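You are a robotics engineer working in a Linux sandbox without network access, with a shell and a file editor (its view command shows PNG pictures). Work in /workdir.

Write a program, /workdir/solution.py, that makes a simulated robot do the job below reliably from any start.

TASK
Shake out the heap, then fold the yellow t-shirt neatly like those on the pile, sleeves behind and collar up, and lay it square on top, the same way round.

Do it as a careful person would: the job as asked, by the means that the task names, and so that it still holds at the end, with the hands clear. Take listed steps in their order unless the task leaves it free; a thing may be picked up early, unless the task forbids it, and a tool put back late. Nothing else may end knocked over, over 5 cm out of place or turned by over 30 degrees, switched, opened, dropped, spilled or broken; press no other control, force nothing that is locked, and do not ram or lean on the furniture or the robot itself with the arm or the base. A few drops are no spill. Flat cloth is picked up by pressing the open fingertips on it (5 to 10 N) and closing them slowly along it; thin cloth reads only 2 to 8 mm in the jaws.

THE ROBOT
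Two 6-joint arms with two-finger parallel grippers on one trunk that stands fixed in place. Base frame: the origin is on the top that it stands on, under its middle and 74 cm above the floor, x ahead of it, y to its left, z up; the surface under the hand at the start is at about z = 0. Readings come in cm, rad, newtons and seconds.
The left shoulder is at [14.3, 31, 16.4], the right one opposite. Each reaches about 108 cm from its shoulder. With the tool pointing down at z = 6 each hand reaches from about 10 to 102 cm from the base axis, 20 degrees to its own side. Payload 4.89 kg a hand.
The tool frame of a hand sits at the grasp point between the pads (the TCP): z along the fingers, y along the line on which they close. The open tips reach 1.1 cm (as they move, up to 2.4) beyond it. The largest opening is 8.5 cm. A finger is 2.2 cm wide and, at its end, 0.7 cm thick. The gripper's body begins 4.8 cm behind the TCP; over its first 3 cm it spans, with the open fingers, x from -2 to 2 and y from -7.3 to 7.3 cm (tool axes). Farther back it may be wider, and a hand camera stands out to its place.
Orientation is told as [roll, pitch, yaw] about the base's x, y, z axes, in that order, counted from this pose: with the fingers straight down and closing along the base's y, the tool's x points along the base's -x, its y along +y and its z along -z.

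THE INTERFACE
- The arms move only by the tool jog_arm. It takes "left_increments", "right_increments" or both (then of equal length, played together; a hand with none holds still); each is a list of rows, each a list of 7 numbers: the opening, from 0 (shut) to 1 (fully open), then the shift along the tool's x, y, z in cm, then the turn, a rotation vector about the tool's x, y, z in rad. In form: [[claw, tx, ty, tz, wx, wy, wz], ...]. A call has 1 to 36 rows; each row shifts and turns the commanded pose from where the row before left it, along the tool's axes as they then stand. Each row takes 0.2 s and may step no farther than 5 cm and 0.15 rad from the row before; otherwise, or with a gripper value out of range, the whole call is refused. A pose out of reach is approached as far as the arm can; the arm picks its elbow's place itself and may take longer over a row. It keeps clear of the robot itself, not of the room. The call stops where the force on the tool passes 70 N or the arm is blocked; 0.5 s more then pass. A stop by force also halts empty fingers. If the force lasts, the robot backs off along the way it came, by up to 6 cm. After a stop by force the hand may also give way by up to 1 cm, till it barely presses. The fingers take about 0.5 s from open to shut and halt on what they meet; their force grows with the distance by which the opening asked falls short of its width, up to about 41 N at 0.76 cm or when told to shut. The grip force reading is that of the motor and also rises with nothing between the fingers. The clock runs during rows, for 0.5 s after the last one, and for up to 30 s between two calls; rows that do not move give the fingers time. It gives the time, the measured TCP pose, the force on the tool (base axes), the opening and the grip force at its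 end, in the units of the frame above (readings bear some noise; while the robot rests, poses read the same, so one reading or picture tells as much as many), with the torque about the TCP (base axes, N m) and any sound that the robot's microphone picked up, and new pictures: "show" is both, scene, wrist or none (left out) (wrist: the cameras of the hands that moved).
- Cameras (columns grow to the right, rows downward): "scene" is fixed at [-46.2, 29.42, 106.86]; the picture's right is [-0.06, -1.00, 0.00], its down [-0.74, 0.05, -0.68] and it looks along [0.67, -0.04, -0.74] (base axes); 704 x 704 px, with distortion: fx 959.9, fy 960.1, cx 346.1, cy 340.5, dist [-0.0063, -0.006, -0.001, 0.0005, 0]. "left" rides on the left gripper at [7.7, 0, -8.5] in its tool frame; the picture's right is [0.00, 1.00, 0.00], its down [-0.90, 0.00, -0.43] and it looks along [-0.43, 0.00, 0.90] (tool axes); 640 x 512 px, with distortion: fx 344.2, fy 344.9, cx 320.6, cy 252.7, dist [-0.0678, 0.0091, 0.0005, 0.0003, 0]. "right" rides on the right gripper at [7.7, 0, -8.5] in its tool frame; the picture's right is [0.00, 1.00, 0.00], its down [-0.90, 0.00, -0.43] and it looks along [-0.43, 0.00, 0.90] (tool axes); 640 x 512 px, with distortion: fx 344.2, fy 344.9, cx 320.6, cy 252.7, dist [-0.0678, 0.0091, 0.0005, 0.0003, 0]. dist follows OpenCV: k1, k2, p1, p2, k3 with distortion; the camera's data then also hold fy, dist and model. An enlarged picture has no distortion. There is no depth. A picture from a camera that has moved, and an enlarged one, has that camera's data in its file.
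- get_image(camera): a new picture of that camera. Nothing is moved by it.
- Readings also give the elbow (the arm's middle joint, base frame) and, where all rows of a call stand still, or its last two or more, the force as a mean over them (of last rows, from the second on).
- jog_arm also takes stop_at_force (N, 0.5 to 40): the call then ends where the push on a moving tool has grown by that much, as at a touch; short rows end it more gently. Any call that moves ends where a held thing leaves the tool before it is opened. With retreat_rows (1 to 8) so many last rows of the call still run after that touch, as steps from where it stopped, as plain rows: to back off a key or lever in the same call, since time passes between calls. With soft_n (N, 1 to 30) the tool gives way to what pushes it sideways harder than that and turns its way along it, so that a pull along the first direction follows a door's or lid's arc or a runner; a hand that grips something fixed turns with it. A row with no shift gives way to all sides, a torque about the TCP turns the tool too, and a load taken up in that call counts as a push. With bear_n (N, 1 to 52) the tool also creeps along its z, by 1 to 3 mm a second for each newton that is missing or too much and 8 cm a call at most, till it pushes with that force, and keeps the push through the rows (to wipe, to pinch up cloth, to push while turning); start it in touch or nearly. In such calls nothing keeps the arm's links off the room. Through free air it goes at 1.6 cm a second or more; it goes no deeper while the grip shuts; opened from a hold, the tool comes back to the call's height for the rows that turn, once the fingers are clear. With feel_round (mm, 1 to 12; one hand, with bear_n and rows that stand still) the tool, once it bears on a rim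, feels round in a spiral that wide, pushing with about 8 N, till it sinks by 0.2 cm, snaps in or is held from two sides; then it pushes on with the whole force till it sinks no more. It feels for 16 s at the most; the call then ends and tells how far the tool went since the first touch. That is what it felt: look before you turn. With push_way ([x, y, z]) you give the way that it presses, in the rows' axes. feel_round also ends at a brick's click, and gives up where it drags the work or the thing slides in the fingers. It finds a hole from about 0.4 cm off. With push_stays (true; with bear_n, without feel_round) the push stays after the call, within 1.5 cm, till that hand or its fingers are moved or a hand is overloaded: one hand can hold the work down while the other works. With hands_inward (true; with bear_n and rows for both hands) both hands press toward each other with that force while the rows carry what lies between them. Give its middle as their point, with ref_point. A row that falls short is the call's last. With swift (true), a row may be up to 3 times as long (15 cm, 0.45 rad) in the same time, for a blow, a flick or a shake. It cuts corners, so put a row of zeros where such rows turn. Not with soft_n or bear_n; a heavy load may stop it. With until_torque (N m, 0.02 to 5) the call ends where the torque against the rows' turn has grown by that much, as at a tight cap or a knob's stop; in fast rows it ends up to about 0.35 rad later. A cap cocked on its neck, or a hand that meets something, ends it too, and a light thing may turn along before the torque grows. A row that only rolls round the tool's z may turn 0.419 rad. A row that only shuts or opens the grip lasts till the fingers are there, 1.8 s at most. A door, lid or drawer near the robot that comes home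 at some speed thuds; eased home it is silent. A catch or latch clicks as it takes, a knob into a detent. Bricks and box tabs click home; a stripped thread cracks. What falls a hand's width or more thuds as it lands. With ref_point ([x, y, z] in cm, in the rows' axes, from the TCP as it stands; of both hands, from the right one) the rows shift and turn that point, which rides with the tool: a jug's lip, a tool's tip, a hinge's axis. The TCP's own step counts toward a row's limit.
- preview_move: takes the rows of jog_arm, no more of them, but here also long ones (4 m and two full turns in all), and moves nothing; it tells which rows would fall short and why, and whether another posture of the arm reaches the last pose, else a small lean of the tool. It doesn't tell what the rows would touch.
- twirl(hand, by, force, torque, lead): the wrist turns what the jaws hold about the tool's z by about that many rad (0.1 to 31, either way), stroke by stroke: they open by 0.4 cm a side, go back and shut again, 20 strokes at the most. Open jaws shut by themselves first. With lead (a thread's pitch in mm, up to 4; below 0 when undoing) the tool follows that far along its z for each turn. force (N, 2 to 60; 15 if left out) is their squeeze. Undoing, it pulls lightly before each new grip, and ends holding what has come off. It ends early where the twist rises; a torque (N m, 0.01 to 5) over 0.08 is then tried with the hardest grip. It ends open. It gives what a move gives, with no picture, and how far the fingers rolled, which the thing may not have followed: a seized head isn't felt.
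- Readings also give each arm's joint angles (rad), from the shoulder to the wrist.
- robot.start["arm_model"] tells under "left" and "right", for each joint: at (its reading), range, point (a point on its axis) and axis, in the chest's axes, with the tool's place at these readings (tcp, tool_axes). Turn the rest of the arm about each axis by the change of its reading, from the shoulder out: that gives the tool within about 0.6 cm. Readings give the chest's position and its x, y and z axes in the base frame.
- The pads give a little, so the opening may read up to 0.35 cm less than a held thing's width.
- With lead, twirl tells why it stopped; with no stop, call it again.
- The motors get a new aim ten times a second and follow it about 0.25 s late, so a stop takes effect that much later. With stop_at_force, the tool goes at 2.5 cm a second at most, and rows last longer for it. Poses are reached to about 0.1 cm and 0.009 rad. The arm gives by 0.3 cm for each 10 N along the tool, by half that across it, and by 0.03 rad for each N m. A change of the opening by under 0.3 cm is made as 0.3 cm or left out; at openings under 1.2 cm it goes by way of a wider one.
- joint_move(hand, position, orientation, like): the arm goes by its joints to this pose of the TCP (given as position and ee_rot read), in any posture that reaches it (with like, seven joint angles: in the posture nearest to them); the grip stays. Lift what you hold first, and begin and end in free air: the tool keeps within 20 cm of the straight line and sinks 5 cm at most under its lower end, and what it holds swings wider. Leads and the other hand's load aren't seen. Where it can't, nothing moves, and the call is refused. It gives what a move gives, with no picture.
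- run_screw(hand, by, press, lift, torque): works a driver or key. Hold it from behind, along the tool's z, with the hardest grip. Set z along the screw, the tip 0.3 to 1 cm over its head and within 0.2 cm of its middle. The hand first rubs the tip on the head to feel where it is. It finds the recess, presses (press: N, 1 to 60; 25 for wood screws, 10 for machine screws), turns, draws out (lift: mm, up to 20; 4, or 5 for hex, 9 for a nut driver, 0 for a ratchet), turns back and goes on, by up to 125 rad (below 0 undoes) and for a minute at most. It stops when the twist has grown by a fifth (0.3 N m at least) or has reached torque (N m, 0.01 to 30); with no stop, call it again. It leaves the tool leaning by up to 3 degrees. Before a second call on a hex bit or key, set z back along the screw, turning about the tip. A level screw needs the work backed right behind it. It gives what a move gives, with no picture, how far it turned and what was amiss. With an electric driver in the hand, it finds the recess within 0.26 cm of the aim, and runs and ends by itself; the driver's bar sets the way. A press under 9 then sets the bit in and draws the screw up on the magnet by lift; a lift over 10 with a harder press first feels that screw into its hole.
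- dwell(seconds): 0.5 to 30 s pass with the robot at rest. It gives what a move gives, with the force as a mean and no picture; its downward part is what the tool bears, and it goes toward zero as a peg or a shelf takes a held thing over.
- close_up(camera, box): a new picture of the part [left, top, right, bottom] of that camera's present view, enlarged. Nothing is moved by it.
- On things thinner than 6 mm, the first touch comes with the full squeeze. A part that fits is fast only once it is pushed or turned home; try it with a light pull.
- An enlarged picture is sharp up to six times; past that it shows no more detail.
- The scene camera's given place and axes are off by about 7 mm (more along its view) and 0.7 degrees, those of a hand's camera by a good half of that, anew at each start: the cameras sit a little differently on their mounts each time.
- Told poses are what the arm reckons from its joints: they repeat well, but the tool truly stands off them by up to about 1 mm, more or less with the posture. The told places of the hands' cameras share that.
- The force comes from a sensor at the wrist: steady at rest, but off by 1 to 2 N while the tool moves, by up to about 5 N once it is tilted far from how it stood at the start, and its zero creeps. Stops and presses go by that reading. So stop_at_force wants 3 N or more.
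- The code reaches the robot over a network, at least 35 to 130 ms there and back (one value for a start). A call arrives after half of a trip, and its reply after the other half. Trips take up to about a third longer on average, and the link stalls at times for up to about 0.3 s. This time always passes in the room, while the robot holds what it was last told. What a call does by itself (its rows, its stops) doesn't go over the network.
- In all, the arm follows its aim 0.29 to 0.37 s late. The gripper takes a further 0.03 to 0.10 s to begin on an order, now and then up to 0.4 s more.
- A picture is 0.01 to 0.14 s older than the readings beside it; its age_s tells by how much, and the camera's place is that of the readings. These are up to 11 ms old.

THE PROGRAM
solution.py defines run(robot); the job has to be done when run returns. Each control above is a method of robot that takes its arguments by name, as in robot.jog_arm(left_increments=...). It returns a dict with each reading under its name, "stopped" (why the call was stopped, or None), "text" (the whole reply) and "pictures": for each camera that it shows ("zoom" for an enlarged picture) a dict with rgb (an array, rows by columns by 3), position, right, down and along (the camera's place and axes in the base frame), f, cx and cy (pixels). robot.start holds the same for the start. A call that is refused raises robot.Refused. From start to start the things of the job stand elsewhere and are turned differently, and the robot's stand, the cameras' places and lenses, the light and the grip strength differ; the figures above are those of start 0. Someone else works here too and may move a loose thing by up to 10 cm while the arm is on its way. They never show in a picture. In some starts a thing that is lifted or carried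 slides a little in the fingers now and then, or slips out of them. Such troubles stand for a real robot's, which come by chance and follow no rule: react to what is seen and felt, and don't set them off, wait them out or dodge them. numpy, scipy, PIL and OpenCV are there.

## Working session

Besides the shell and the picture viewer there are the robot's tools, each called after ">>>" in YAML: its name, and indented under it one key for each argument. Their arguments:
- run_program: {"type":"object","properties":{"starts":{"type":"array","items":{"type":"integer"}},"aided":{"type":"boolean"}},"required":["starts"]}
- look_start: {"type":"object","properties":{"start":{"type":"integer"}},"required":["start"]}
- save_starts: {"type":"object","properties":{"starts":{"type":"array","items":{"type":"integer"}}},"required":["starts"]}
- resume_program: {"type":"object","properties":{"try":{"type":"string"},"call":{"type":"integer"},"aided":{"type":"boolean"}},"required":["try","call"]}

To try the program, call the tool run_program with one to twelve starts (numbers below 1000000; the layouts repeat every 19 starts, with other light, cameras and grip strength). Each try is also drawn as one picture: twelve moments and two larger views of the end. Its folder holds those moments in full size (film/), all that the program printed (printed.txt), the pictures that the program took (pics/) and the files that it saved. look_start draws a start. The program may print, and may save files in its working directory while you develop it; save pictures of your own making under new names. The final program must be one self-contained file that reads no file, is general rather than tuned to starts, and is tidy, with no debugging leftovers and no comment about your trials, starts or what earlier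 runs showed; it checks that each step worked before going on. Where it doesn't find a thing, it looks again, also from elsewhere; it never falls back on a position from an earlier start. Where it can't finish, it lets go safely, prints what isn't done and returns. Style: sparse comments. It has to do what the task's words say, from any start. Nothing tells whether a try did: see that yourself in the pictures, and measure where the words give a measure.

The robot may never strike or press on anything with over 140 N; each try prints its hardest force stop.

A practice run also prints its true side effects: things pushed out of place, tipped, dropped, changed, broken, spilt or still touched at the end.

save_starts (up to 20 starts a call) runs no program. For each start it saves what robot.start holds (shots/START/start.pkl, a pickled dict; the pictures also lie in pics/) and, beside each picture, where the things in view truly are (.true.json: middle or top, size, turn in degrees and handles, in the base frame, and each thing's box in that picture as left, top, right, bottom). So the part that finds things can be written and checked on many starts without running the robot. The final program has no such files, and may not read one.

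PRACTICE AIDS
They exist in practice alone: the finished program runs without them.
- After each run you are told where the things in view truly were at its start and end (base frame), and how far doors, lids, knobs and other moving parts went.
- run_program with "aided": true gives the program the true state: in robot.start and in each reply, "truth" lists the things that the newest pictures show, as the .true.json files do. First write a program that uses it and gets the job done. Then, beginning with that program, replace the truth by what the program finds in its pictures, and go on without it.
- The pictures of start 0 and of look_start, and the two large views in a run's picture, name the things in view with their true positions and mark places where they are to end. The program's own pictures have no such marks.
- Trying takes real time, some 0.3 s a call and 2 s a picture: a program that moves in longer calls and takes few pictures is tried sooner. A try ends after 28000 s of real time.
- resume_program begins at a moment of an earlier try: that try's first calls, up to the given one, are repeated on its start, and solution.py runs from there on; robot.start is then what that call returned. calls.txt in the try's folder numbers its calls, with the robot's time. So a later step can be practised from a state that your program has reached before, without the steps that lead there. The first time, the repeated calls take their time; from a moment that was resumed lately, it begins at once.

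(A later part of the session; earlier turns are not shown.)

>>> run_program:
  starts: [57,59,62,63,64,66,67,68,69,72,73,75]
  aided: true

```text
start 57: the program ran to its end; ended at 188 s after 79 calls; force stops 0; side effects: none; picture: runs/026_start57/film.png
truly, at the start (base frame, cm): yellow t-shirt middle [27.6, 47.9, 3.5], its own corners (two of the hem, then the upper outer ends) [[19.7, 49.9, 0.2], [27.5, 50.3, 0.1], [27.3, 37.9, 0.1], [23.0, 56.2, 0.3]], the middle of its top edge [35.7, 41.1, 0.2], 17% lying open; folded blue t-shirt middle [22.9, -15.4, 5.2], turned -59.0 degrees; folded red t-shirt middle [23.5, -15.9, 3.1], turned -58.0 degrees; folded grey t-shirt middle [23.7, -15.1, 1.0], turned -61.0 degrees
truly, at the end (base frame, cm): yellow t-shirt middle [33.9, 23.4, 0.9], its own corners (two of the hem, then the upper outer ends) [[57.0, 24.4, 1.5], [57.6, 22.9, 1.7], [21.6, 17.8, 2.1], [26.1, 25.3, 2.3]], the middle of its top edge [12.0, 22.7, 0.2], 50% lying open; folded blue t-shirt middle [22.9, -15.4, 5.2], turned -59.0 degrees; folded red t-shirt middle [23.5, -15.9, 3.1], turned -58.0 degrees; folded grey t-shirt middle [23.7, -15.1, 1.0], turned -61.0 degrees
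.2, 0.8, 0.7] w0.31 r[57.2, 9.1, 3.5] F[-2.1, -0.3, -1.4] w0.36
  v07_look area 1511
    truth H [[61.5, 38.2, 0.5], [60.5, 6.3, 0.4]] S [[31.2, 5.5, 0.1], [24.3, 37.8, 0.1]] N [16.8, 22.9, 0.2] open 0.85 top 3.6
    neck fits [0.42, 0.82, 0.77]
    choose: room -0.1 cost 12.1
  tight travel 0.6 (0.6, 'left', 'ownfore', 'cam', 6)
  tight -0.1 (-0.1, 'left', 'ownfore', 'cam', 2)
[1683|135] pinched l[19.8, 36.1, 2.7] F[1.9, -0.1, 8.8] w0.25 r[22.1, 10.6, 2.8] F[1.9, 1.6, 6.6] w0.31
  tight -0.0 (-0.0, 'left', 'ownfore', 'cam', 0)
[1805|144] carried l[19.3, 36.3, 3.4] F[3.3, -0.3, -0.6] w0.25 r[19.2, 10.5, 3.5] F[3.7, 1.1, 0.9] w0.28
  v08_look area 1590
    truth H [[59.6, 37.3, 0.2], [58.9, 4.3, 0.8]] S [[22.9, 7.8, 0.1], [27.0, 42.8, 0.3]] N [12.0, 22.6, 0.2] open 0.89 top 3.7
    neck fits [0.34, 0.84, 0.97]
    flat? widths [33.4 33.5 33.9 34.2 34. ] middles [ 0.   0.1  0.  -0.  -0.2] collar 0.34 hem [47.  47.6] sleeves -18.6 22.4 [11.1 23.4] -1.7
    choose: room 1.1 cost 2.4
    line 10.0 sleeve [18.6 18.5 18.5 18.2]
    left [22.5  5.5] [0. 0. 2.] [0. 0. 2.]
    right [55.3  5.8] [  0. -21.   2.] [-37. -17.  14.]
[1997|161] pinched l[22.4, 7.4, 2.8] F[0.1, -2.1, 8.1] w0.81 r[55.0, 8.0, 2.9] F[-0.5, -1.4, 8.0] w0.31
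[2042|163] carried l[22.0, 18.4, 4.5] F[0.1, 0.4, 1.2] w0.48 r[53.9, 21.2, 3.0] F[-1.0, -0.5, 0.4] w0.31
  v09_look area 1134
    truth H [[59.3, 38.0, 0.2], [57.4, 23.1, 2.4]] S [[21.6, 17.8, 2.1], [27.0, 42.8, 0.3]] N [12.0, 22.7, 0.2] open 0.66 top 3.7
    side -1 edge [-2.2 -2.1 -1.9 -1.8 -1.8 -1.6 -1.7 -1.6 -1.7 -1.9 -2.1 -2.4 -2.6] bulge 0.1 hem 47.7 [11.1 23.4] -1.7
    choose: room 1.6 cost 3.1
    line 10.4 sleeve [19.6 21.1 22.1 20.9]
    left [27.1 44. ] [-0. 15. -5.] [36. 12.  4.]
    right [55.9 38.3] [  0. -21.  15.] [ 38. -28.  -1.]
[2119|179] pinched l[27.2, 42.0, 2.9] F[2.5, 2.0, 8.9] w0.25 r[55.4, 36.3, 2.8] F[0.6, 2.8, 8.4] w0.28
[2168|183] carried l[25.9, 22.9, 4.8] F[1.9, -0.2, -2.7] w0.25 r[53.7, 23.4, 3.5] F[-1.9, 0.7, -1.6] w0.28
  v10_look area 837
    truth H [[57.0, 24.4, 1.5], [57.6, 22.9, 1.7]] S [[21.6, 17.8, 2.1], [26.1, 25.3, 2.3]] N [12.0, 22.7, 0.2] open 0.5 top 4.3
    side 1 edge [1.  1.4 1.5 1.5 1.3 1.4 1.4 1.3 1.3 1.2 1.1 0.7 0.8] bulge 0.2 hem 47.2 [11.4 23.1] -1.0
Trying again: a side did not fold over neatly
[2193|188] trouble l[41.9, 22.4, 50.1] F[1.4, 0.6, -0.4] w8.48 r[38.1, -22.0, 38.0] F[1.2, -0.1, 0.0] w4.28
Not done: the shirt is not folded on the pile, because a side did not fold over neatly

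start 59: the program ran to its end; ended at 177 s after 82 calls; force stops 0; side effects: none; picture: runs/026_start59/film.png
truly, at the start (base frame, cm): yellow t-shirt middle [31.6, 47.7, 3.5], its own corners (two of the hem, then the upper outer ends) [[23.6, 47.1, 0.2], [30.9, 49.9, 0.1], [34.5, 38.1, 0.1], [24.7, 54.2, 0.3]], the middle of its top edge [41.5, 43.7, 0.2], 17% lying open; folded blue t-shirt middle [22.6, -14.1, 5.2], turned -117.0 degrees
truly, at the end (base frame, cm): yellow t-shirt middle [21.2, -13.3, 7.6], its own corners (two of the hem, then the upper outer ends) [[30.6, -15.5, 7.9], [28.1, -22.5, 7.1], [24.6, -17.0, 6.9], [21.1, -12.3, 8.6]], the middle of its top edge [33.7, -19.0, 6.3], 30% lying open; folded blue t-shirt middle [22.6, -14.1, 5.2], turned -117.0 degrees; folded red t-shirt middle [22.5, -14.6, 3.1], turned -116.0 degrees; folded grey t-shirt middle [23.2, -14.1, 1.0], turned -118.0 degrees
.9] bulge 1.4 hem 47.1 [12.  23.4] -1.4
    choose: room 1.5 cost 3.3
    line 10.3 sleeve [18.9 20.1 21.2 21.6]
    left [28.4 43.2] [ 0. 15. -5.] [36. 12.  3.]
    right [56.  37.7] [  0. -21.  15.] [ 38. -28.  -2.]
[1632|125] pinched l[28.6, 41.1, 2.9] F[-0.8, 1.1, 8.8] w0.68 r[55.4, 35.7, 2.8] F[1.7, 1.5, 9.1] w0.32
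[1684|128] carried l[27.2, 23.6, 4.8] F[-1.1, 0.8, 0.6] w0.4 r[53.9, 23.7, 3.5] F[0.4, 1.0, -0.4] w0.32
  v08_look area 836
    truth H [[57.5, 25.6, 3.2], [56.5, 18.7, 1.7]] S [[21.3, 21.0, 3.1], [26.5, 25.0, 0.5]] N [12.7, 23.7, 0.2] open 0.49 top 4.1
    side 1 edge [-0.  -0.1 -0.3 -0.3 -0.2 -0.3 -0.4 -0.4 -0.8 -1.1 -1.3 -1.8 -1.7] bulge 0.4 hem 46.9 [12.2 23.3] -1.4
    choose: room 2.0 cost 2.4
    left [56.3 28. ] [-24. -25.   9.]
    right [56.  17.2] [ 23. -24.   5.]
    choose: room 2.1 cost 2.7
    land [array([-12.,  29.,  -7.]), array([ 27., -13.,  -8.])]
[1872|144] pinched l[56.1, 27.1, 2.8] F[-2.9, -1.3, 9.6] w0.4 r[56.0, 18.0, 2.8] F[-1.2, -2.7, 10.1] w0.6
[1931|148] carried l[24.6, 27.0, 6.3] F[0.3, 0.3, 0.9] w0.36 r[22.5, 16.8, 6.2] F[0.7, 0.5, 0.4] w0.36
  v09_look area 462
    truth H [[21.9, 23.9, 7.4], [23.7, 18.6, 4.7]] S [[21.4, 21.2, 1.6], [26.8, 25.1, 0.5]] N [12.9, 23.9, 0.2] open 0.29 top 7.4
    packet a [ 0.7 23.6] b [-11.6  10. ] nose [np.float64(23.0), np.float64(23.3)] hem 45.7 station 44.0
    choose: room 10.0 cost 0.0
  v10_pile area 442
    truth H [[21.9, 23.9, 7.4], [23.7, 18.6, 4.7]] S [[21.4, 21.2, 1.6], [26.8, 25.1, 0.5]] N [12.9, 23.9, 0.2] open 0.29 top 7.4
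pile [ 22.6 -14.1] -26.6 [23.7 21.4  6.2]
    choose: room 2.1 cost 0.6
    place [array([  -7.,  -16., -116.]), array([ 0.,  0., 63.])]
[2027|160] pinched l[33.0, 29.3, 3.4] F[0.7, 0.2, 8.7] w0.76 r[32.6, 14.9, 3.2] F[1.1, -0.3, 9.2] w0.8
    truth H [[35.4, -17.6, 6.5], [34.5, -24.9, 6.6]] S [[35.4, -22.2, 13.1], [38.4, -20.5, 17.9]] N [37.1, -21.3, 3.7] open 0.1 top 28.8 box [[29.1, -30.1, 9.5], [32.8, -31.4, 21.1], [42.4, -12.4, 25.9], [34.3, -11.0, 8.1]]
[2187|170] carried l[17.6, -3.4, 11.7] F[1.1, -0.3, 0.5] w0.68 r[10.8, -16.7, 11.6] F[0.8, 0.3, -0.2] w0.72
    choose: room 8.1 cost 0.0
  v11_end area 515
    truth H [[30.6, -15.5, 7.9], [28.1, -22.5, 7.1]] S [[24.6, -17.0, 6.9], [21.1, -12.3, 8.6]] N [33.7, -19.0, 6.3] open 0.3 top 10.0 box [[7.5, -18.0, 8.9], [26.8, -28.0, 7.2], [37.0, -10.2, 6.8], [16.0, 0.4, 9.2]]
    edges off (rear, right / front, left) [[-0.9, -0.5], [0.8, 0.1]] fill 0.92
The yellow shirt lies folded on the pile.

start 62: the program ran to its end; ended at 199 s after 82 calls; force stops 0; side effects: none; picture: runs/026_start62/film.png
truly, at the start (base frame, cm): yellow t-shirt middle [28.8, 28.5, 3.5], its own corners (two of the hem, then the upper outer ends) [[20.7, 28.9, 0.2], [28.3, 30.8, 0.1], [30.5, 18.7, 0.1], [22.6, 35.7, 0.3]], the middle of its top edge [38.1, 23.4, 0.2], 17% lying open; folded blue t-shirt middle [20.5, -13.8, 5.2], turned -76.0 degrees; folded red t-shirt middle [21.1, -13.9, 3.1], turned -74.0 degrees; folded grey t-shirt middle [21.6, -13.1, 1.0], turned -77.0 degrees
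truly, at the end (base frame, cm): yellow t-shirt middle [18.9, -14.3, 7.9], its own corners (two of the hem, then the upper outer ends) [[27.2, -5.4, 6.4], [27.1, -18.6, 7.5], [22.8, -18.4, 7.6], [20.7, -7.3, 9.3]], the middle of its top edge [32.4, -10.3, 6.0], 29% lying open; folded blue t-shirt middle [20.5, -13.8, 5.2], turned -76.0 degrees; folded red t-shirt middle [21.1, -13.9, 3.1], turned -74.0 degrees; folded grey t-shirt middle [21.6, -13.1, 1.0], turned -77.0 degrees
 1.  0.6] bulge -0.2 hem 46.3 [11.2 22.1] -0.6
    choose: room 1.5 cost 3.0
    line 10.1 sleeve [20.2 20.4 20.5 20.6]
    left [27.3 41.4] [ 0. 15. -5.] [36. 12.  4.]
    right [54.5 36.6] [ -0. -15.  15.] [ 36. -24.   3.]
[1797|141] pinched l[27.4, 39.3, 2.8] F[0.8, 0.5, 4.6] w0.44 r[54.2, 34.5, 2.8] F[-1.1, -0.2, 9.0] w0.33
[1865|145] carried l[26.3, 23.1, 4.8] F[0.9, -0.6, 0.2] w0.4 r[52.9, 23.4, 3.7] F[0.9, 0.8, 2.1] w0.29
  v08_look area 800
    truth H [[56.5, 26.5, 1.9], [56.9, 19.1, 2.5]] S [[23.0, 18.1, 4.6], [24.0, 28.6, 1.4]] N [11.5, 23.8, 0.2] open 0.47 top 5.3
    side 1 edge [-0.7 -1.  -1.8 -1.8 -1.7 -1.5 -1.4 -1.4 -1.5 -1.9 -2.  -2.1 -2.1] bulge 0.7 hem 46.3 [11.3 22.1] -0.6
    choose: room 3.4 cost 1.3
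    left [54.6 26.8] [-23. -18.   7.]
    right [54.5 13.8] [ 23. -18.  -8.]
    choose: room 2.1 cost 2.2
    land [array([-12.,  29.,  -6.]), array([ 10., -15.,  -3.])]
[2015|161] pinched l[54.3, 26.1, 2.9] F[-0.7, 1.1, 9.9] w0.68 r[54.5, 14.7, 2.7] F[-1.1, -3.5, 9.4] w0.29
[2074|165] carried l[24.0, 26.8, 6.4] F[1.2, 0.6, 1.4] w0.68 r[22.0, 15.1, 6.4] F[0.7, 0.0, 1.7] w0.29
  v09_look area 416
    truth H [[23.7, 24.7, 7.2], [20.8, 17.0, 5.5]] S [[21.7, 18.8, 2.0], [24.2, 29.0, 1.0]] N [11.5, 23.8, 0.2] open 0.26 top 7.9
    packet a [ 0.6 23.7] b [-10.2   9.3] nose [np.float64(22.3), np.float64(23.8)] hem 45.0 station 43.3
    choose: room 8.4 cost 0.0
  v10_pile area 432
    truth H [[23.7, 24.7, 7.2], [20.8, 17.0, 5.5]] S [[21.7, 18.8, 2.0], [24.2, 29.0, 1.0]] N [11.5, 23.8, 0.2] open 0.26 top 7.9
pile [ 20.1 -14.1] 15.3 [23.6 21.   7.5]
    choose: room 2.0 cost 1.3
    place [array([ 10., -15., -76.]), array([ 16.,   7., 106.])]
[2209|181] pinched l[31.5, 28.5, 3.6] F[1.8, -1.4, 7.4] w0.55 r[32.6, 14.0, 3.1] F[2.1, -0.2, 8.1] w0.68
    truth H [[30.6, -3.5, 6.5], [35.4, -15.1, 8.7]] S [[35.8, -14.0, 14.5], [34.2, -2.4, 17.5]] N [36.8, -7.1, 4.7] open 0.09 top 30.4 box [[27.4, -4.2, 8.5], [31.9, -19.5, 10.2], [38.7, -19.2, 8.4], [34.8, 0.1, 9.2]]
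[2319|190] carried l[8.7, -9.6, 12.9] F[1.0, 0.0, 0.6] w0.53 r[13.5, -23.6, 13.0] F[-0.2, -0.7, 0.6] w0.64
    choose: room 6.6 cost 0.0
  v11_end area 490
    truth H [[27.2, -5.4, 6.4], [27.1, -18.6, 7.5]] S [[22.8, -18.4, 7.6], [20.7, -7.3, 9.3]] N [32.4, -10.3, 6.0] open 0.29 top 10.7 box [[6.9, -7.7, 8.1], [10.6, -26.4, 9.5], [31.0, -22.9, 7.6], [31.4, -2.8, 8.0]]
    edges off (rear, right / front, left) [[-1.4, -0.4], [1.4, -0.5]] fill 0.88
The yellow shirt lies folded on the pile.

start 63: the program ran to its end; ended at 195 s after 82 calls; force stops 0; side effects: none; picture: runs/026_start63/film.png
truly, at the start (base frame, cm): yellow t-shirt middle [27.6, 27.3, 3.5], its own corners (two of the hem, then the upper outer ends) [[19.6, 26.7, 0.2], [26.9, 29.5, 0.1], [30.6, 17.8, 0.1], [20.7, 33.8, 0.3]], the middle of its top edge [37.5, 23.4, 0.2], 17% lying open; folded blue t-shirt middle [18.9, -14.4, 5.2], turned -91.0 degrees; folded red t-shirt middle [19.2, -15.1, 3.1], turned -90.0 degrees; folded grey t-shirt middle [19.7, -14.7, 1.0], turned -93.0 degrees
truly, at the end (base frame, cm): yellow t-shirt middle [16.9, -15.6, 7.6], its own corners (two of the hem, then the upper outer ends) [[28.3, -13.8, 7.6], [27.5, -19.6, 7.7], [19.1, -22.0, 7.2], [21.0, -10.9, 7.3]], the middle of its top edge [29.8, -17.3, 6.7], 26% lying open; folded blue t-shirt middle [18.9, -14.4, 5.2], turned -91.0 degrees; folded red t-shirt middle [19.2, -15.1, 3.1], turned -90.0 degrees; folded grey t-shirt middle [19.7, -14.7, 1.0], turned -93.0 degrees
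1.1] bulge 0.0 hem 47.7 [11.  21.1] -2.8
    choose: room 1.5 cost 3.0
    line 10.2 sleeve [19.4 20.2 20.8 20.7]
    left [27.4 39.9] [-0. 15. -7.] [36. 12.  2.]
    right [55.7 34.2] [  0. -21.  13.] [ 38. -28.  -3.]
[1735|140] pinched l[27.4, 37.9, 2.8] F[-0.7, 3.4, 8.7] w0.61 r[55.3, 32.2, 2.8] F[3.0, 2.2, 10.2] w0.51
[1781|144] carried l[25.6, 21.2, 4.8] F[0.5, -1.0, 1.2] w0.61 r[53.2, 19.8, 3.4] F[2.4, -0.4, 0.2] w0.48
  v08_look area 775
    truth H [[56.8, 19.6, 3.4], [57.5, 18.1, 1.7]] S [[22.2, 15.4, 2.3], [21.5, 26.0, 2.1]] N [12.1, 21.6, 0.2] open 0.47 top 4.2
    side 1 edge [-1.3 -1.1 -1.1 -1.1 -1.  -0.8 -0.7 -0.6 -0.7 -0.8 -0.9 -0.9 -1.1] bulge -0.2 hem 47.4 [11.3 21. ] -3.0
    choose: room 2.2 cost 1.6
    left [55.8 24.8] [-24. -25.   7.]
    right [55.1 12.7] [ 23. -18. -11.]
    choose: room 1.5 cost 2.2
    land [array([-12.,  29.,  -9.]), array([ 10., -15.,  -6.])]
[1911|160] pinched l[55.5, 24.1, 2.8] F[0.4, 1.0, 9.1] w0.31 r[55.0, 13.6, 2.7] F[-2.4, -5.3, 10.5] w0.51
[1967|164] carried l[23.2, 25.6, 6.3] F[0.6, 1.7, -1.9] w0.31 r[20.7, 14.6, 6.2] F[1.6, -0.6, 0.1] w0.31
  v09_look area 382
    truth H [[21.3, 19.9, 6.9], [22.5, 19.3, 6.2]] S [[21.9, 15.5, 1.7], [21.0, 26.0, 1.4]] N [12.1, 21.6, 0.2] open 0.24 top 7.2
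    packet a [ 0.4 22.4] b [-9.2  8.8] nose [np.float64(22.3), np.float64(22.3)] hem 45.9 station 44.2
    choose: room 7.2 cost 0.0
  v10_pile area 431
    truth H [[21.3, 19.9, 6.9], [22.5, 19.3, 6.2]] S [[21.9, 15.5, 1.7], [21.0, 26.0, 1.4]] N [12.1, 21.6, 0.2] open 0.24 top 7.2
pile [ 19.5 -15.1] -0.9 [23.5 21.   6.3]
    choose: room 2.0 cost 1.2
    place [array([  4., -18., -91.]), array([17.,  6., 90.])]
[2070|178] pinched l[31.6, 27.0, 3.2] F[2.4, 1.7, 7.4] w0.75 r[30.6, 12.6, 3.1] F[0.5, -1.2, 9.1] w0.75
    truth H [[33.0, -12.9, 6.3], [34.2, -17.5, 6.6]] S [[33.8, -21.1, 15.3], [35.2, -10.6, 14.4]] N [36.4, -15.9, 5.2] open 0.08 top 28.9 box [[29.5, -22.4, 7.0], [35.2, -24.4, 18.3], [36.4, -6.1, 21.7], [30.2, -6.8, 7.4]]
[2219|188] carried l[10.2, -7.2, 11.7] F[0.5, 0.0, 0.0] w0.71 r[10.7, -22.0, 11.8] F[-1.4, 1.3, 0.5] w0.71
    choose: room 4.8 cost 0.0
  v11_end area 430
    truth H [[28.3, -13.8, 7.6], [27.5, -19.6, 7.7]] S [[19.1, -22.0, 7.2], [21.0, -10.9, 7.3]] N [29.8, -17.3, 6.7] open 0.26 top 10.4 box [[5.9, -23.1, 8.7], [26.6, -25.9, 7.1], [27.9, -6.7, 7.4], [7.5, -5.0, 8.4]]
    edges off (rear, right / front, left) [[-1.0, -1.0], [-0.1, -1.6]] fill 0.87
The yellow shirt lies folded on the pile.

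start 64: the program ran to its end; ended at 178 s after 83 calls; force stops 0; side effects: none; picture: runs/026_start64/film.png
truly, at the start (base frame, cm): yellow t-shirt middle [28.8, 20.2, 3.5], its own corners (two of the hem, then the upper outer ends) [[20.9, 22.0, 0.2], [28.7, 22.5, 0.1], [28.6, 10.1, 0.1], [24.1, 28.4, 0.3]], the middle of its top edge [36.9, 13.4, 0.2], 17% lying open
truly, at the end (base frame, cm): yellow t-shirt middle [12.4, -20.2, 7.6], its own corners (two of the hem, then the upper outer ends) [[23.6, -17.9, 7.2], [25.2, -26.4, 7.3], [11.2, -21.2, 9.1], [16.2, -13.4, 7.7]], the middle of its top edge [24.9, -20.9, 7.5], 27% lying open; folded blue t-shirt middle [15.0, -21.4, 5.2], turned -97.0 degrees; folded red t-shirt middle [15.2, -22.5, 3.1], turned -96.0 degrees; folded grey t-shirt middle [15.8, -22.2, 1.0], turned -98.0 degrees
bulge -0.0 hem 47.8 [10.8 18.3] -2.9
    choose: room 1.5 cost 2.7
    line 10.4 sleeve [20.2 20.5 20.5 20.5]
    left [26.1 37. ] [ 0. 15. -7.] [36. 12.  2.]
    right [55.8 31.4] [ -0. -21.  13.] [ 38. -28.  -3.]
[1616|123] pinched l[26.2, 34.9, 2.9] F[-0.3, 1.2, 8.6] w0.36 r[55.4, 29.4, 2.8] F[0.3, 2.3, 9.6] w0.27
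[1671|126] carried l[24.4, 19.4, 4.8] F[0.0, 0.7, 0.0] w0.36 r[53.2, 17.5, 3.6] F[1.6, -2.0, -0.6] w0.27
  v08_look area 799
    truth H [[56.5, 17.7, 3.3], [57.5, 16.7, 1.5]] S [[27.2, 16.7, 0.5], [22.0, 24.2, 1.4]] N [12.1, 18.7, 0.2] open 0.47 top 5.2
    side 1 edge [-1.1 -1.2 -1.4 -1.5 -1.5 -1.4 -1.3 -1.3 -1.4 -1.5 -1.6 -2.  -2.1] bulge 0.3 hem 47.5 [11.  18.2] -2.9
    choose: room 1.9 cost 1.4
    left [55.4 21.2] [-23. -18.   5.]
    right [54.8  9. ] [ 23. -18. -11.]
    choose: room 1.5 cost 2.2
    land [array([-12.,  29.,  -9.]), array([ 10., -15.,  -5.])]
[1775|138] pinched l[55.2, 20.3, 2.8] F[-0.9, -1.3, 10.8] w0.36 r[54.8, 9.9, 2.7] F[-1.2, -3.8, 9.1] w0.33
[1841|142] carried l[23.4, 22.7, 6.3] F[0.1, -2.3, 0.0] w0.33 r[21.1, 11.8, 6.5] F[1.0, -1.3, 0.1] w0.33
  v09_look area 387
    truth H [[23.1, 20.5, 5.5], [22.5, 18.7, 5.0]] S [[27.3, 16.7, 0.5], [21.8, 24.2, 1.0]] N [12.3, 18.6, 0.2] open 0.24 top 6.4
    packet a [ 0.8 22. ] b [-9.7  9.2] nose [np.float64(21.4), np.float64(21.9)] hem 45.9 station 44.2
    choose: room 4.4 cost 0.0
  v10_pile area 442
    truth H [[23.1, 20.5, 5.5], [22.5, 18.7, 5.0]] S [[27.3, 16.7, 0.5], [21.8, 24.2, 1.0]] N [12.3, 18.6, 0.2] open 0.24 top 6.4
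pile [ 14.6 -21.1] -6.2 [23.8 21.4  5.9]
    choose: room 2.2 cost 3.1
    place [array([-26., -24., -91.]), array([-34.,   8.,  61.])]
[2063|160] pinched l[30.3, 24.1, 3.2] F[1.9, -2.6, 9.3] w0.69 r[30.0, 9.8, 3.1] F[0.6, -0.2, 9.5] w0.87
    truth H [[28.5, -19.4, 5.7], [29.8, -26.7, 4.4]] S [[32.4, -23.4, 20.2], [30.6, -15.7, 14.6]] N [31.6, -22.4, 5.5] open 0.08 top 29.3 box [[25.5, -13.7, 7.6], [27.9, -32.3, 10.2], [31.1, -31.6, 22.8], [32.1, -13.2, 22.0]]
[2233|169] carried l[7.1, -12.2, 11.0] F[0.2, -4.1, -0.3] w0.63 r[3.3, -26.6, 11.0] F[0.6, 0.6, 2.0] w0.81
    choose: room 3.2 cost 1.0
  v11_end area 476
    truth H [[23.6, -17.9, 7.2], [25.2, -26.4, 7.3]] S [[11.2, -21.2, 9.1], [16.2, -13.4, 7.7]] N [24.9, -20.9, 7.5] open 0.27 top 9.7 box [[1.9, -29.5, 8.5], [24.6, -29.5, 7.5], [23.8, -11.1, 8.2], [1.6, -10.9, 7.6]]
    edges off (rear, right / front, left) [[-2.4, 0.1], [-1.3, 0.2]] fill 0.89
The yellow shirt lies folded on the pile.

start 66: the program ran to its end; ended at 170 s after 83 calls; force stops 0; side effects: none; picture: runs/026_start66/film.png
truly, at the start (base frame, cm): yellow t-shirt middle [26.6, 27.2, 3.5], its own corners (two of the hem, then the upper outer ends) [[19.3, 30.6, 0.2], [27.0, 29.5, 0.1], [24.4, 17.4, 0.1], [23.7, 36.2, 0.3]], the middle of its top edge [33.2, 18.9, 0.2], 17% lying open
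truly, at the end (base frame, cm): yellow t-shirt middle [11.1, -20.7, 7.7], its own corners (two of the hem, then the upper outer ends) [[24.2, -16.8, 7.5], [24.4, -24.3, 8.1], [12.0, -19.8, 8.2], [8.3, -19.9, 7.8]], the middle of its top edge [22.7, -21.8, 8.1], 26% lying open; folded blue t-shirt middle [14.5, -20.3, 5.2], turned -95.0 degrees; folded red t-shirt middle [14.6, -21.3, 3.1], turned -93.0 degrees; folded grey t-shirt middle [15.2, -20.9, 1.0], turned -96.0 degrees
0.9] bulge 0.0 hem 47.6 [11.3 18.8] 1.2
    choose: room 1.6 cost 3.7
    line 10.2 sleeve [19.  20.6 22.3 22.5]
    left [27.  40.3] [-0. 15. -2.] [18. 14.  2.]
    right [55.4 34.4] [  0. -21.  18.] [ 38. -28.   1.]
[1531|120] pinched l[27.1, 38.3, 2.9] F[-0.1, 0.8, 8.7] w0.4 r[55.1, 32.4, 2.8] F[2.2, 2.1, 10.4] w0.23
[1582|123] carried l[26.6, 18.9, 5.0] F[0.2, -0.1, 0.6] w0.36 r[53.9, 21.5, 3.5] F[2.9, -1.0, -0.4] w0.23
  v08_look area 805
    truth H [[57.9, 21.2, 3.0], [57.7, 18.7, 2.0]] S [[26.3, 19.0, 1.0], [28.1, 20.0, 1.1]] N [12.7, 18.9, 0.2] open 0.48 top 4.5
    side 1 edge [ 0.2  0.3  0.1 -0.1 -0.1 -0.2 -0.2 -0.2 -0.1 -0.2 -0.7 -0.9 -1.3] bulge 0.5 hem 47.3 [11.7 18.5] 1.5
    choose: room 2.2 cost 2.0
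    left [56.1 25.6] [-24. -25.  13.]
    right [56.5 13.7] [ 26. -31. -12.]
    choose: room 1.4 cost 2.3
    land [array([-12.,  29.,  -4.]), array([ 10., -15.,  -1.])]
[1686|135] pinched l[55.9, 24.9, 2.9] F[-2.7, 2.6, 9.2] w0.4 r[56.6, 14.9, 2.7] F[0.3, -3.1, 10.5] w0.36
[1760|139] carried l[22.9, 24.8, 6.2] F[0.4, -3.0, 0.2] w0.4 r[21.4, 13.8, 6.4] F[2.6, 2.9, -0.7] w0.36
  v09_look area 384
    truth H [[22.3, 20.9, 5.2], [21.4, 18.6, 5.3]] S [[26.6, 19.0, 0.8], [28.2, 20.0, 1.1]] N [13.1, 18.7, 0.2] open 0.24 top 6.4
    packet a [ 0.8 21.4] b [-9.2 10.2] nose [np.float64(20.8), np.float64(21.4)] hem 46.3 station 44.6
    choose: room 4.3 cost 0.0
  v10_pile area 434
    truth H [[22.3, 20.9, 5.2], [21.4, 18.6, 5.3]] S [[26.6, 19.0, 0.8], [28.2, 20.0, 1.1]] N [13.1, 18.7, 0.2] open 0.24 top 6.4
pile [ 14.3 -20.1] -4.4 [23.6 21.2  6.1]
    choose: room 1.7 cost 2.5
    place [array([-27., -24., -89.]), array([-5., 17., 85.])]
[1882|152] pinched l[30.0, 26.8, 3.4] F[1.7, -1.5, 9.0] w0.67 r[31.1, 12.4, 3.3] F[3.5, 2.4, 10.5] w0.76
    truth H [[28.9, -18.0, 4.8], [28.3, -24.2, 4.6]] S [[31.6, -22.4, 20.0], [31.3, -21.0, 22.1]] N [29.5, -22.5, 7.0] open 0.08 top 29.1 box [[26.2, -32.3, 11.3], [29.9, -31.3, 21.8], [31.2, -11.6, 25.5], [26.6, -13.4, 12.4]]
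[2059|162] carried l[6.6, -10.9, 11.2] F[-0.1, -2.2, 0.6] w0.63 r[4.3, -25.6, 11.4] F[0.6, 1.5, 1.4] w0.71
    choose: room 3.3 cost 1.0
  v11_end area 443
    truth H [[24.2, -16.8, 7.5], [24.4, -24.3, 8.1]] S [[12.0, -19.8, 8.2], [8.3, -19.9, 7.8]] N [22.7, -21.8, 8.1] open 0.26 top 10.3 box [[0.0, -28.5, 7.9], [23.4, -29.8, 6.6], [23.1, -12.9, 7.1], [1.7, -9.9, 8.1]]
    edges off (rear, right / front, left) [[-2.0, -1.2], [-2.1, -1.3]] fill 0.89
The yellow shirt lies folded on the pile.

start 67: the program ran to its end; ended at 231 s after 99 calls; force stops 0; side effects: none; picture: runs/026_start67/film.png
truly, at the start (base frame, cm): yellow t-shirt middle [30.4, 20.0, 3.5], its own corners (two of the hem, then the upper outer ends) [[22.8, 17.1, 0.2], [29.1, 21.9, 0.1], [35.9, 11.6, 0.1], [21.9, 24.2, 0.3]], the middle of its top edge [41.0, 18.9, 0.2], 17% lying open; folded blue t-shirt middle [24.9, -22.9, 5.2], turned -99.0 degrees; folded red t-shirt middle [25.0, -24.2, 3.1], turned -98.0 degrees; folded grey t-shirt middle [25.7, -23.9, 1.0], turned -101.0 degrees
truly, at the end (base frame, cm): yellow t-shirt middle [23.3, -23.2, 8.0], its own corners (two of the hem, then the upper outer ends) [[33.5, -21.3, 7.9], [31.8, -28.8, 7.3], [27.2, -30.1, 8.5], [28.3, -19.4, 8.0]], the middle of its top edge [35.8, -25.2, 6.4], 25% lying open; folded blue t-shirt middle [24.9, -22.9, 5.2], turned -99.0 degrees; folded red t-shirt middle [25.0, -24.2, 3.1], turned -98.0 degrees; folded grey t-shirt middle [25.7, -23.9, 1.0], turned -101.0 degrees
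1.2 cost 2.9
    line 10.3 sleeve [21.4 21.4 21.6 21.2]
    left [26.9 38. ] [-0. 15. -5.] [36. 12.  4.]
    right [54.9 31.5] [  0. -15.  15.] [ 36. -24.   3.]
[2302|174] pinched l[27.0, 35.8, 2.8] F[0.5, 1.4, 6.5] w0.39 r[54.6, 29.5, 2.8] F[1.5, 3.8, 9.8] w0.31
[2346|177] carried l[25.6, 17.8, 4.8] F[-1.0, -0.6, -0.2] w0.35 r[53.2, 19.2, 3.7] F[3.2, -0.6, -3.4] w0.27
  v10_look area 749
    truth H [[56.4, 19.5, 3.2], [57.9, 16.2, 1.9]] S [[20.7, 13.7, 3.0], [20.8, 21.9, 1.6]] N [11.9, 18.1, 0.2] open 0.46 top 4.3
    side 1 edge [-0.9 -0.9 -0.9 -0.9 -0.8 -0.8 -0.8 -0.7 -0.7 -0.7 -0.7 -0.7 -0.8] bulge -0.1 hem 47.2 [11.4 17.6] -1.0
    choose: room 1.9 cost 1.5
    left [55.2 23.5] [-23. -18.   7.]
    right [55.  10.5] [ 23. -18.  -9.]
    choose: room 1.7 cost 1.9
    land [array([-10.,  15.,  -4.]), array([ 19., -14.,  -6.])]
[2410|190] pinched l[55.1, 22.7, 2.8] F[0.7, 1.4, 8.4] w0.35 r[55.0, 11.3, 2.7] F[0.2, -2.2, 10.8] w0.43
[2452|194] carried l[23.9, 24.3, 6.5] F[0.3, 0.5, 1.2] w0.31 r[22.5, 12.0, 6.2] F[2.6, 0.2, -0.7] w0.43
  v11_look area 372
    truth H [[23.8, 20.1, 5.9], [24.6, 18.0, 5.6]] S [[20.4, 13.8, 2.3], [20.7, 21.9, 1.3]] N [11.9, 18.1, 0.2] open 0.24 top 6.9
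    packet a [ 0.4 22.9] b [-7.6  9.3] nose [np.float64(22.7), np.float64(22.3)] hem 45.3 station 43.6
    choose: room 7.0 cost 0.0
  v12_pile area 445
    truth H [[23.8, 20.1, 5.9], [24.6, 18.0, 5.6]] S [[20.4, 13.8, 2.3], [20.7, 21.9, 1.3]] N [11.9, 18.1, 0.2] open 0.24 top 6.9
pile [ 24.7 -22.5] -8.9 [23.8 21.4  5.5]
    choose: room 1.9 cost 2.0
    place [array([  13.,  -33., -103.]), array([ 7., 17., 82.])]
[2566|211] pinched l[32.1, 25.4, 3.5] F[1.0, 1.6, 9.1] w0.62 r[31.3, 11.0, 3.0] F[2.5, -0.4, 8.4] w0.86
    truth H [[39.5, -22.1, 6.2], [37.1, -29.0, 5.3]] S [[38.2, -30.8, 11.4], [40.5, -21.1, 12.1]] N [42.4, -25.7, 3.1] open 0.08 top 28.1 box [[31.8, -30.7, 6.5], [40.3, -34.9, 11.2], [42.6, -17.0, 19.2], [36.9, -16.4, 7.2]]
[2658|221] carried l[16.4, -12.1, 10.4] F[1.4, 0.1, 2.1] w0.62 r[14.7, -27.0, 10.9] F[-0.3, 0.4, 0.9] w0.51
  tight travel 0.6 (0.6, 'left', 'wall', 'el', 0)
    choose: room 4.3 cost 0.0
  v13_end area 445
    truth H [[33.5, -21.3, 7.9], [31.8, -28.8, 7.3]] S [[27.2, -30.1, 8.5], [28.3, -19.4, 8.0]] N [35.8, -25.2, 6.4] open 0.25 top 10.9 box [[12.4, -28.9, 8.7], [34.2, -33.3, 8.2], [36.3, -16.1, 7.7], [15.3, -11.8, 8.8]]
    edges off (rear, right / front, left) [[-0.4, 0.1], [-0.1, -1.0]] fill 0.91
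The yellow shirt lies folded on the pile.

start 68: the program ran to its end; ended at 212 s after 88 calls; force stops 0; side effects: none; picture: runs/026_start68/film.png
truly, at the start (base frame, cm): yellow t-shirt middle [23.6, 17.2, 3.5], its own corners (two of the hem, then the upper outer ends) [[15.8, 19.3, 0.2], [23.6, 19.5, 0.1], [23.1, 7.2, 0.1], [19.2, 25.6, 0.3]], the middle of its top edge [31.5, 10.2, 0.2], 18% lying open
truly, at the end (base frame, cm): yellow t-shirt middle [28.8, -29.2, 7.5], its own corners (two of the hem, then the upper outer ends) [[39.9, -27.5, 6.4], [37.4, -36.2, 7.4], [31.4, -34.0, 7.3], [36.3, -23.8, 7.3]], the middle of its top edge [40.7, -34.0, 6.4], 27% lying open; folded blue t-shirt middle [30.9, -27.8, 5.2], turned -96.0 degrees; folded red t-shirt middle [31.1, -28.9, 3.1], turned -95.0 degrees; folded grey t-shirt middle [31.7, -28.6, 1.0], turned -98.0 degrees
], [21.7, 30.2, 1.0]] N [13.0, 18.5, 0.2] open 0.45 top 4.5
    side 1 edge [-0.7  1.3  0.8 -0.7 -0.7 -0.5 -0.5 -0.5 -0.8 -0.8 -0.9 -1.3 -1.5] bulge 2.1 hem 47.0 [11.7 18.9] 2.1
    choose: room 4.7 cost 1.7
[2052|158] pinched l[21.8, 26.5, 3.1] F[-0.9, -0.1, 6.1] w0.4 r[37.8, -22.0, 38.0] F[-1.0, 0.3, -1.1] w4.24
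[2073|160] carried l[21.7, 18.8, 5.3] F[-1.1, 1.6, 0.0] w0.35 r[37.8, -22.0, 38.0] F[-0.4, 0.2, -1.1] w4.24
  v09_look area 748
    truth H [[57.5, 19.8, 4.3], [55.7, 17.3, 1.4]] S [[20.9, 15.9, 3.0], [21.6, 24.3, 2.6]] N [13.0, 18.7, 0.2] open 0.44 top 4.5
    side 1 edge [-1.5 -1.5 -1.5 -1.3 -1.2 -1.  -0.8 -0.8 -0.8 -0.8 -0.8 -1.3 -1.5] bulge -0.2 hem 46.9 [11.7 18.9] 2.1
    choose: room 2.1 cost 1.8
    left [55.9 26.5] [-24. -25.  12.]
    right [56.2 14.6] [ 24. -25.  -9.]
    choose: room 1.4 cost 2.4
    land [array([-10.,  15.,  -1.]), array([ 27., -13.,  -5.])]
[2217|175] pinched l[55.8, 25.7, 2.7] F[-3.5, 6.6, 9.3] w0.45 r[56.2, 15.5, 2.8] F[-3.5, -1.7, 10.0] w0.45
[2271|179] carried l[23.0, 24.0, 6.3] F[0.3, -2.4, 1.5] w0.4 r[22.1, 12.5, 6.1] F[0.7, 1.1, -1.2] w0.45
  v10_look area 366
    truth H [[23.4, 18.5, 6.6], [20.2, 14.8, 5.7]] S [[20.7, 16.0, 1.5], [21.5, 24.0, 1.9]] N [13.0, 18.7, 0.2] open 0.23 top 7.2
    packet a [ 0.4 22.5] b [-9.4  7.7] nose [np.float64(22.1), np.float64(22.4)] hem 46.4 station 44.7
    choose: room 7.8 cost 0.0
  v11_pile area 451
    truth H [[23.4, 18.5, 6.6], [20.2, 14.8, 5.7]] S [[20.7, 16.0, 1.5], [21.5, 24.0, 1.9]] N [13.0, 18.7, 0.2] open 0.23 top 7.2
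pile [ 30.3 -27.7] -6.3 [24.1 21.5  5.9]
    choose: room 2.1 cost 1.8
    place [array([  5., -17., -97.]), array([32., 15., 88.])]
[2375|194] pinched l[31.1, 26.2, 3.5] F[1.3, -1.9, 9.1] w0.64 r[31.6, 11.8, 3.0] F[1.4, 0.6, 8.8] w0.77
    truth H [[43.9, -26.6, 5.5], [44.9, -35.5, 5.8]] S [[45.2, -34.2, 13.1], [46.0, -23.8, 9.8]] N [47.2, -33.0, 4.1] open 0.08 top 28.8 box [[39.9, -36.6, 7.7], [45.1, -40.4, 7.5], [49.9, -23.3, 8.5], [43.3, -20.5, 6.7]]
[2504|204] carried l[21.4, -19.4, 11.3] F[0.7, -0.7, 0.3] w0.61 r[21.1, -34.0, 11.0] F[-1.3, -1.4, -0.6] w0.72
    choose: room 7.2 cost 0.0
  v12_end area 474
    truth H [[39.9, -27.5, 6.4], [37.4, -36.2, 7.4]] S [[31.4, -34.0, 7.3], [36.3, -23.8, 7.3]] N [40.7, -34.0, 6.4] open 0.27 top 10.7 box [[17.1, -34.9, 8.8], [37.5, -41.6, 7.7], [43.6, -24.0, 6.5], [20.0, -17.9, 8.7]]
    edges off (rear, right / front, left) [[-1.4, -2.0], [0.3, -1.8]] fill 0.85
The yellow shirt lies folded on the pile.

start 69: the program ran to its end; ended at 222 s after 98 calls; force stops 0; side effects: none; picture: runs/026_start69/film.png
truly, at the start (base frame, cm): yellow t-shirt middle [26.9, 17.0, 3.5], its own corners (two of the hem, then the upper outer ends) [[19.0, 18.5, 0.2], [26.8, 19.3, 0.1], [27.2, 7.0, 0.1], [21.9, 25.0, 0.3]], the middle of its top edge [35.3, 10.5, 0.2], 17% lying open; folded blue t-shirt middle [29.8, -22.2, 5.2], turned -59.0 degrees; folded red t-shirt middle [30.4, -22.7, 3.1], turned -58.0 degrees; folded grey t-shirt middle [30.6, -21.9, 1.0], turned -60.0 degrees
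truly, at the end (base frame, cm): yellow t-shirt middle [28.1, -23.7, 7.5], its own corners (two of the hem, then the upper outer ends) [[32.9, -13.8, 7.3], [40.4, -23.5, 7.0], [28.5, -24.7, 7.6], [30.9, -19.4, 6.7]], the middle of its top edge [40.1, -17.8, 6.4], 30% lying open; folded blue t-shirt middle [29.8, -22.2, 5.2], turned -59.0 degrees; folded red t-shirt middle [30.4, -22.7, 3.1], turned -58.0 degrees; folded grey t-shirt middle [30.6, -21.9, 1.0], turned -60.0 degrees
. ] bulge 0.3 hem 47.9 [11.6 18.8] -1.9
    choose: room 1.6 cost 3.2
    line 10.3 sleeve [21.3 22.2 20.4 18.4]
    left [26.5 37.6] [ 0. 15. -6.] [36. 12.  3.]
    right [55.8 32.4] [  0. -21.  14.] [ 38. -28.  -2.]
[2176|171] pinched l[26.6, 35.5, 2.9] F[0.7, 1.8, 7.0] w0.31 r[55.4, 30.4, 2.9] F[0.5, 2.5, 8.6] w0.27
[2216|174] carried l[25.2, 20.0, 4.7] F[0.9, -0.2, -0.9] w0.27 r[53.6, 19.0, 3.5] F[0.7, -0.9, -0.5] w0.27
  v10_look area 865
    truth H [[56.2, 17.4, 3.1], [58.9, 15.1, 2.7]] S [[27.2, 17.5, 0.9], [25.1, 22.8, 3.5]] N [12.5, 19.0, 0.2] open 0.51 top 5.0
    side 1 edge [ 1.6  1.5  1.5  1.2  1.1  1.2  1.   0.9  0.6  0.1 -0.3 -0.5 -0.8] bulge 0.6 hem 47.7 [11.8 18.7] -1.9
    choose: room 2.0 cost 1.6
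    left [56.4 23.7] [-24. -25.   9.]
    right [55.9 10.7] [ 23. -18. -10.]
    choose: room 1.7 cost 1.9
    land [array([-10.,  15.,  -5.]), array([ 19., -14.,  -7.])]
[2279|186] pinched l[56.2, 22.8, 2.8] F[-1.6, 2.8, 9.1] w0.27 r[55.8, 11.5, 2.8] F[-1.7, -2.0, 9.4] w0.37
[2318|190] carried l[24.0, 25.1, 6.5] F[0.3, 0.4, 0.3] w0.27 r[22.2, 13.0, 6.5] F[0.8, -0.6, 0.5] w0.37
  v11_look area 460
    truth H [[22.4, 20.1, 5.6], [22.7, 18.5, 6.5]] S [[27.0, 17.7, 0.5], [23.5, 22.8, 1.8]] N [12.6, 19.1, 0.2] open 0.28 top 6.6
    packet a [ 0.6 23.6] b [-9.6 11.5] nose [np.float64(23.2), np.float64(22.9)] hem 46.0 station 44.3
    choose: room 9.1 cost 0.0
  v12_pile area 447
    truth H [[22.4, 20.1, 5.6], [22.7, 18.5, 6.5]] S [[27.0, 17.7, 0.5], [23.5, 22.8, 1.8]] N [12.6, 19.1, 0.2] open 0.28 top 6.6
pile [ 29.6 -22.7] 31.4 [23.9 21.4  4.8]
    choose: room 2.1 cost 1.8
    place [array([-25., -25., -53.]), array([ 16.,   9., 123.])]
[2400|204] pinched l[32.7, 26.1, 3.6] F[1.8, -0.8, 7.6] w0.65 r[32.1, 11.8, 3.1] F[2.4, -0.5, 8.8] w0.75
    truth H [[38.6, -10.9, 6.2], [45.0, -20.4, 4.8]] S [[45.2, -14.8, 17.4], [40.4, -13.5, 11.2]] N [45.1, -15.5, 2.8] open 0.1 top 28.0 box [[33.8, -8.0, 6.9], [43.3, -24.7, 7.4], [49.5, -24.1, 10.7], [39.1, -4.7, 18.8]]
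[2515|214] carried l[17.7, -19.5, 10.1] F[1.9, 1.5, 5.9] w0.61 r[25.2, -32.6, 10.3] F[0.7, 1.1, 1.1] w0.68
    choose: room 8.8 cost 0.0
  v13_end area 522
    truth H [[32.9, -13.8, 7.3], [40.4, -23.5, 7.0]] S [[28.5, -24.7, 7.6], [30.9, -19.4, 6.7]] N [40.1, -17.8, 6.4] open 0.3 top 9.8 box [[13.8, -19.8, 7.6], [23.1, -36.8, 9.0], [43.7, -27.7, 6.5], [30.7, -9.0, 7.3]]
    edges off (rear, right / front, left) [[-1.4, -1.4], [-0.3, 0.9]] fill 0.88
The yellow shirt lies folded on the pile.

start 72: the program ran to its end; ended at 192 s after 83 calls; force stops 0; side effects: none; picture: runs/026_start72/film.png
truly, at the start (base frame, cm): yellow t-shirt middle [30.9, 34.9, 3.5], its own corners (two of the hem, then the upper outer ends) [[22.9, 34.9, 0.2], [30.4, 37.1, 0.1], [33.0, 25.1, 0.1], [24.6, 41.9, 0.3]], the middle of its top edge [40.4, 30.1, 0.2], 17% lying open; folded blue t-shirt middle [27.5, -25.4, 5.2], turned -69.0 degrees; folded red t-shirt middle [28.1, -25.9, 3.1], turned -68.0 degrees; folded grey t-shirt middle [28.5, -24.9, 1.0], turned -71.0 degrees
truly, at the end (base frame, cm): yellow t-shirt middle [25.1, -27.6, 7.5], its own corners (two of the hem, then the upper outer ends) [[33.6, -20.0, 6.8], [35.7, -28.7, 8.3], [26.0, -27.7, 7.7], [24.1, -19.5, 7.9]], the middle of its top edge [37.8, -24.9, 6.4], 28% lying open; folded blue t-shirt middle [27.5, -25.4, 5.2], turned -69.0 degrees; folded red t-shirt middle [28.1, -25.9, 3.1], turned -68.0 degrees; folded grey t-shirt middle [28.5, -24.9, 1.0], turned -71.0 degrees
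e 0.3 hem 47.2 [11.3 18.4] -3.2
    choose: room 1.3 cost 2.6
    line 10.3 sleeve [19.4 19.6 19.8 20.1]
    left [25.9 36.2] [ 0. 15. -7.] [36. 12.  1.]
    right [56.  31.7] [  0. -21.  13.] [ 38. -28.  -4.]
[1821|141] pinched l[26.0, 34.1, 3.0] F[1.6, 2.8, 8.9] w0.36 r[55.4, 29.6, 2.8] F[-1.2, 2.8, 8.2] w0.28
[1857|143] carried l[24.4, 20.1, 4.7] F[0.3, -0.7, 0.2] w0.36 r[53.2, 16.9, 3.8] F[-1.1, 2.1, 1.4] w0.28
  v08_look area 815
    truth H [[55.7, 14.7, 3.2], [57.6, 14.1, 2.6]] S [[24.3, 18.0, 1.3], [24.7, 24.2, 1.0]] N [12.3, 19.1, 0.2] open 0.48 top 4.5
    side 1 edge [-0.8 -0.8 -0.9 -0.9 -0.7 -0.6 -0.7 -0.7 -0.8 -0.8 -0.8 -0.8 -0.9] bulge 0.1 hem 47.1 [11.5 18.3] -3.3
    choose: room 2.3 cost 1.6
    left [56.1 22.3] [-24. -25.   7.]
    right [55.3  9.8] [ 23. -18. -11.]
    choose: room 1.7 cost 2.2
    land [array([-12.,  29.,  -9.]), array([ 10., -15.,  -6.])]
[1952|158] pinched l[56.0, 21.6, 2.8] F[-2.0, 2.6, 9.2] w0.36 r[55.2, 10.7, 2.8] F[-2.5, -0.7, 8.8] w0.32
[2010|162] carried l[23.9, 22.7, 6.3] F[0.5, 0.5, -1.7] w0.32 r[21.4, 11.5, 6.6] F[-0.4, 0.1, 1.6] w0.32
  v09_look area 411
    truth H [[21.3, 17.3, 5.5], [23.1, 15.9, 5.5]] S [[24.3, 17.7, 1.0], [24.9, 24.4, 0.9]] N [12.5, 19.0, 0.2] open 0.26 top 6.2
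    packet a [ 0.6 22.5] b [-10.    9.4] nose [np.float64(22.2), np.float64(22.4)] hem 46.0 station 44.3
    choose: room 8.4 cost 0.0
  v10_pile area 445
    truth H [[21.3, 17.3, 5.5], [23.1, 15.9, 5.5]] S [[24.3, 17.7, 1.0], [24.9, 24.4, 0.9]] N [12.5, 19.0, 0.2] open 0.26 top 6.2
pile [ 27.5 -25.6] 21.2 [23.9 21.3  5.5]
    choose: room 1.5 cost 3.8
    place [array([-20., -29., -63.]), array([ 48.,  14., 118.])]
[2107|174] pinched l[31.6, 24.0, 3.2] F[2.3, 1.1, 7.7] w0.71 r[31.0, 9.8, 3.2] F[3.3, 0.6, 9.3] w0.71
    truth H [[38.4, -18.1, 6.0], [42.8, -24.9, 5.3]] S [[41.9, -20.2, 16.4], [39.2, -12.7, 16.3]] N [42.7, -21.0, 4.2] open 0.09 top 28.3 box [[32.8, -15.3, 7.5], [39.5, -29.6, 7.5], [46.5, -29.3, 25.2], [40.1, -10.7, 21.4]]
[2253|184] carried l[16.4, -21.2, 10.6] F[1.0, -0.1, 0.1] w0.69 r[22.8, -34.6, 10.3] F[1.5, 1.0, -0.1] w0.69
    choose: room 6.1 cost 0.0
  v11_end area 463
    truth H [[33.6, -20.0, 6.8], [35.7, -28.7, 8.3]] S [[26.0, -27.7, 7.7], [24.1, -19.5, 7.9]] N [37.8, -24.9, 6.4] open 0.28 top 10.5 box [[12.2, -20.9, 8.2], [17.8, -39.5, 8.8], [40.0, -30.5, 6.8], [34.8, -16.3, 6.8]]
    edges off (rear, right / front, left) [[-2.2, -1.2], [-1.0, -1.1]] fill 0.86
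The yellow shirt lies folded on the pile.

start 73: the program ran to its end; ended at 184 s after 83 calls; force stops 0; side effects: none; picture: runs/026_start73/film.png
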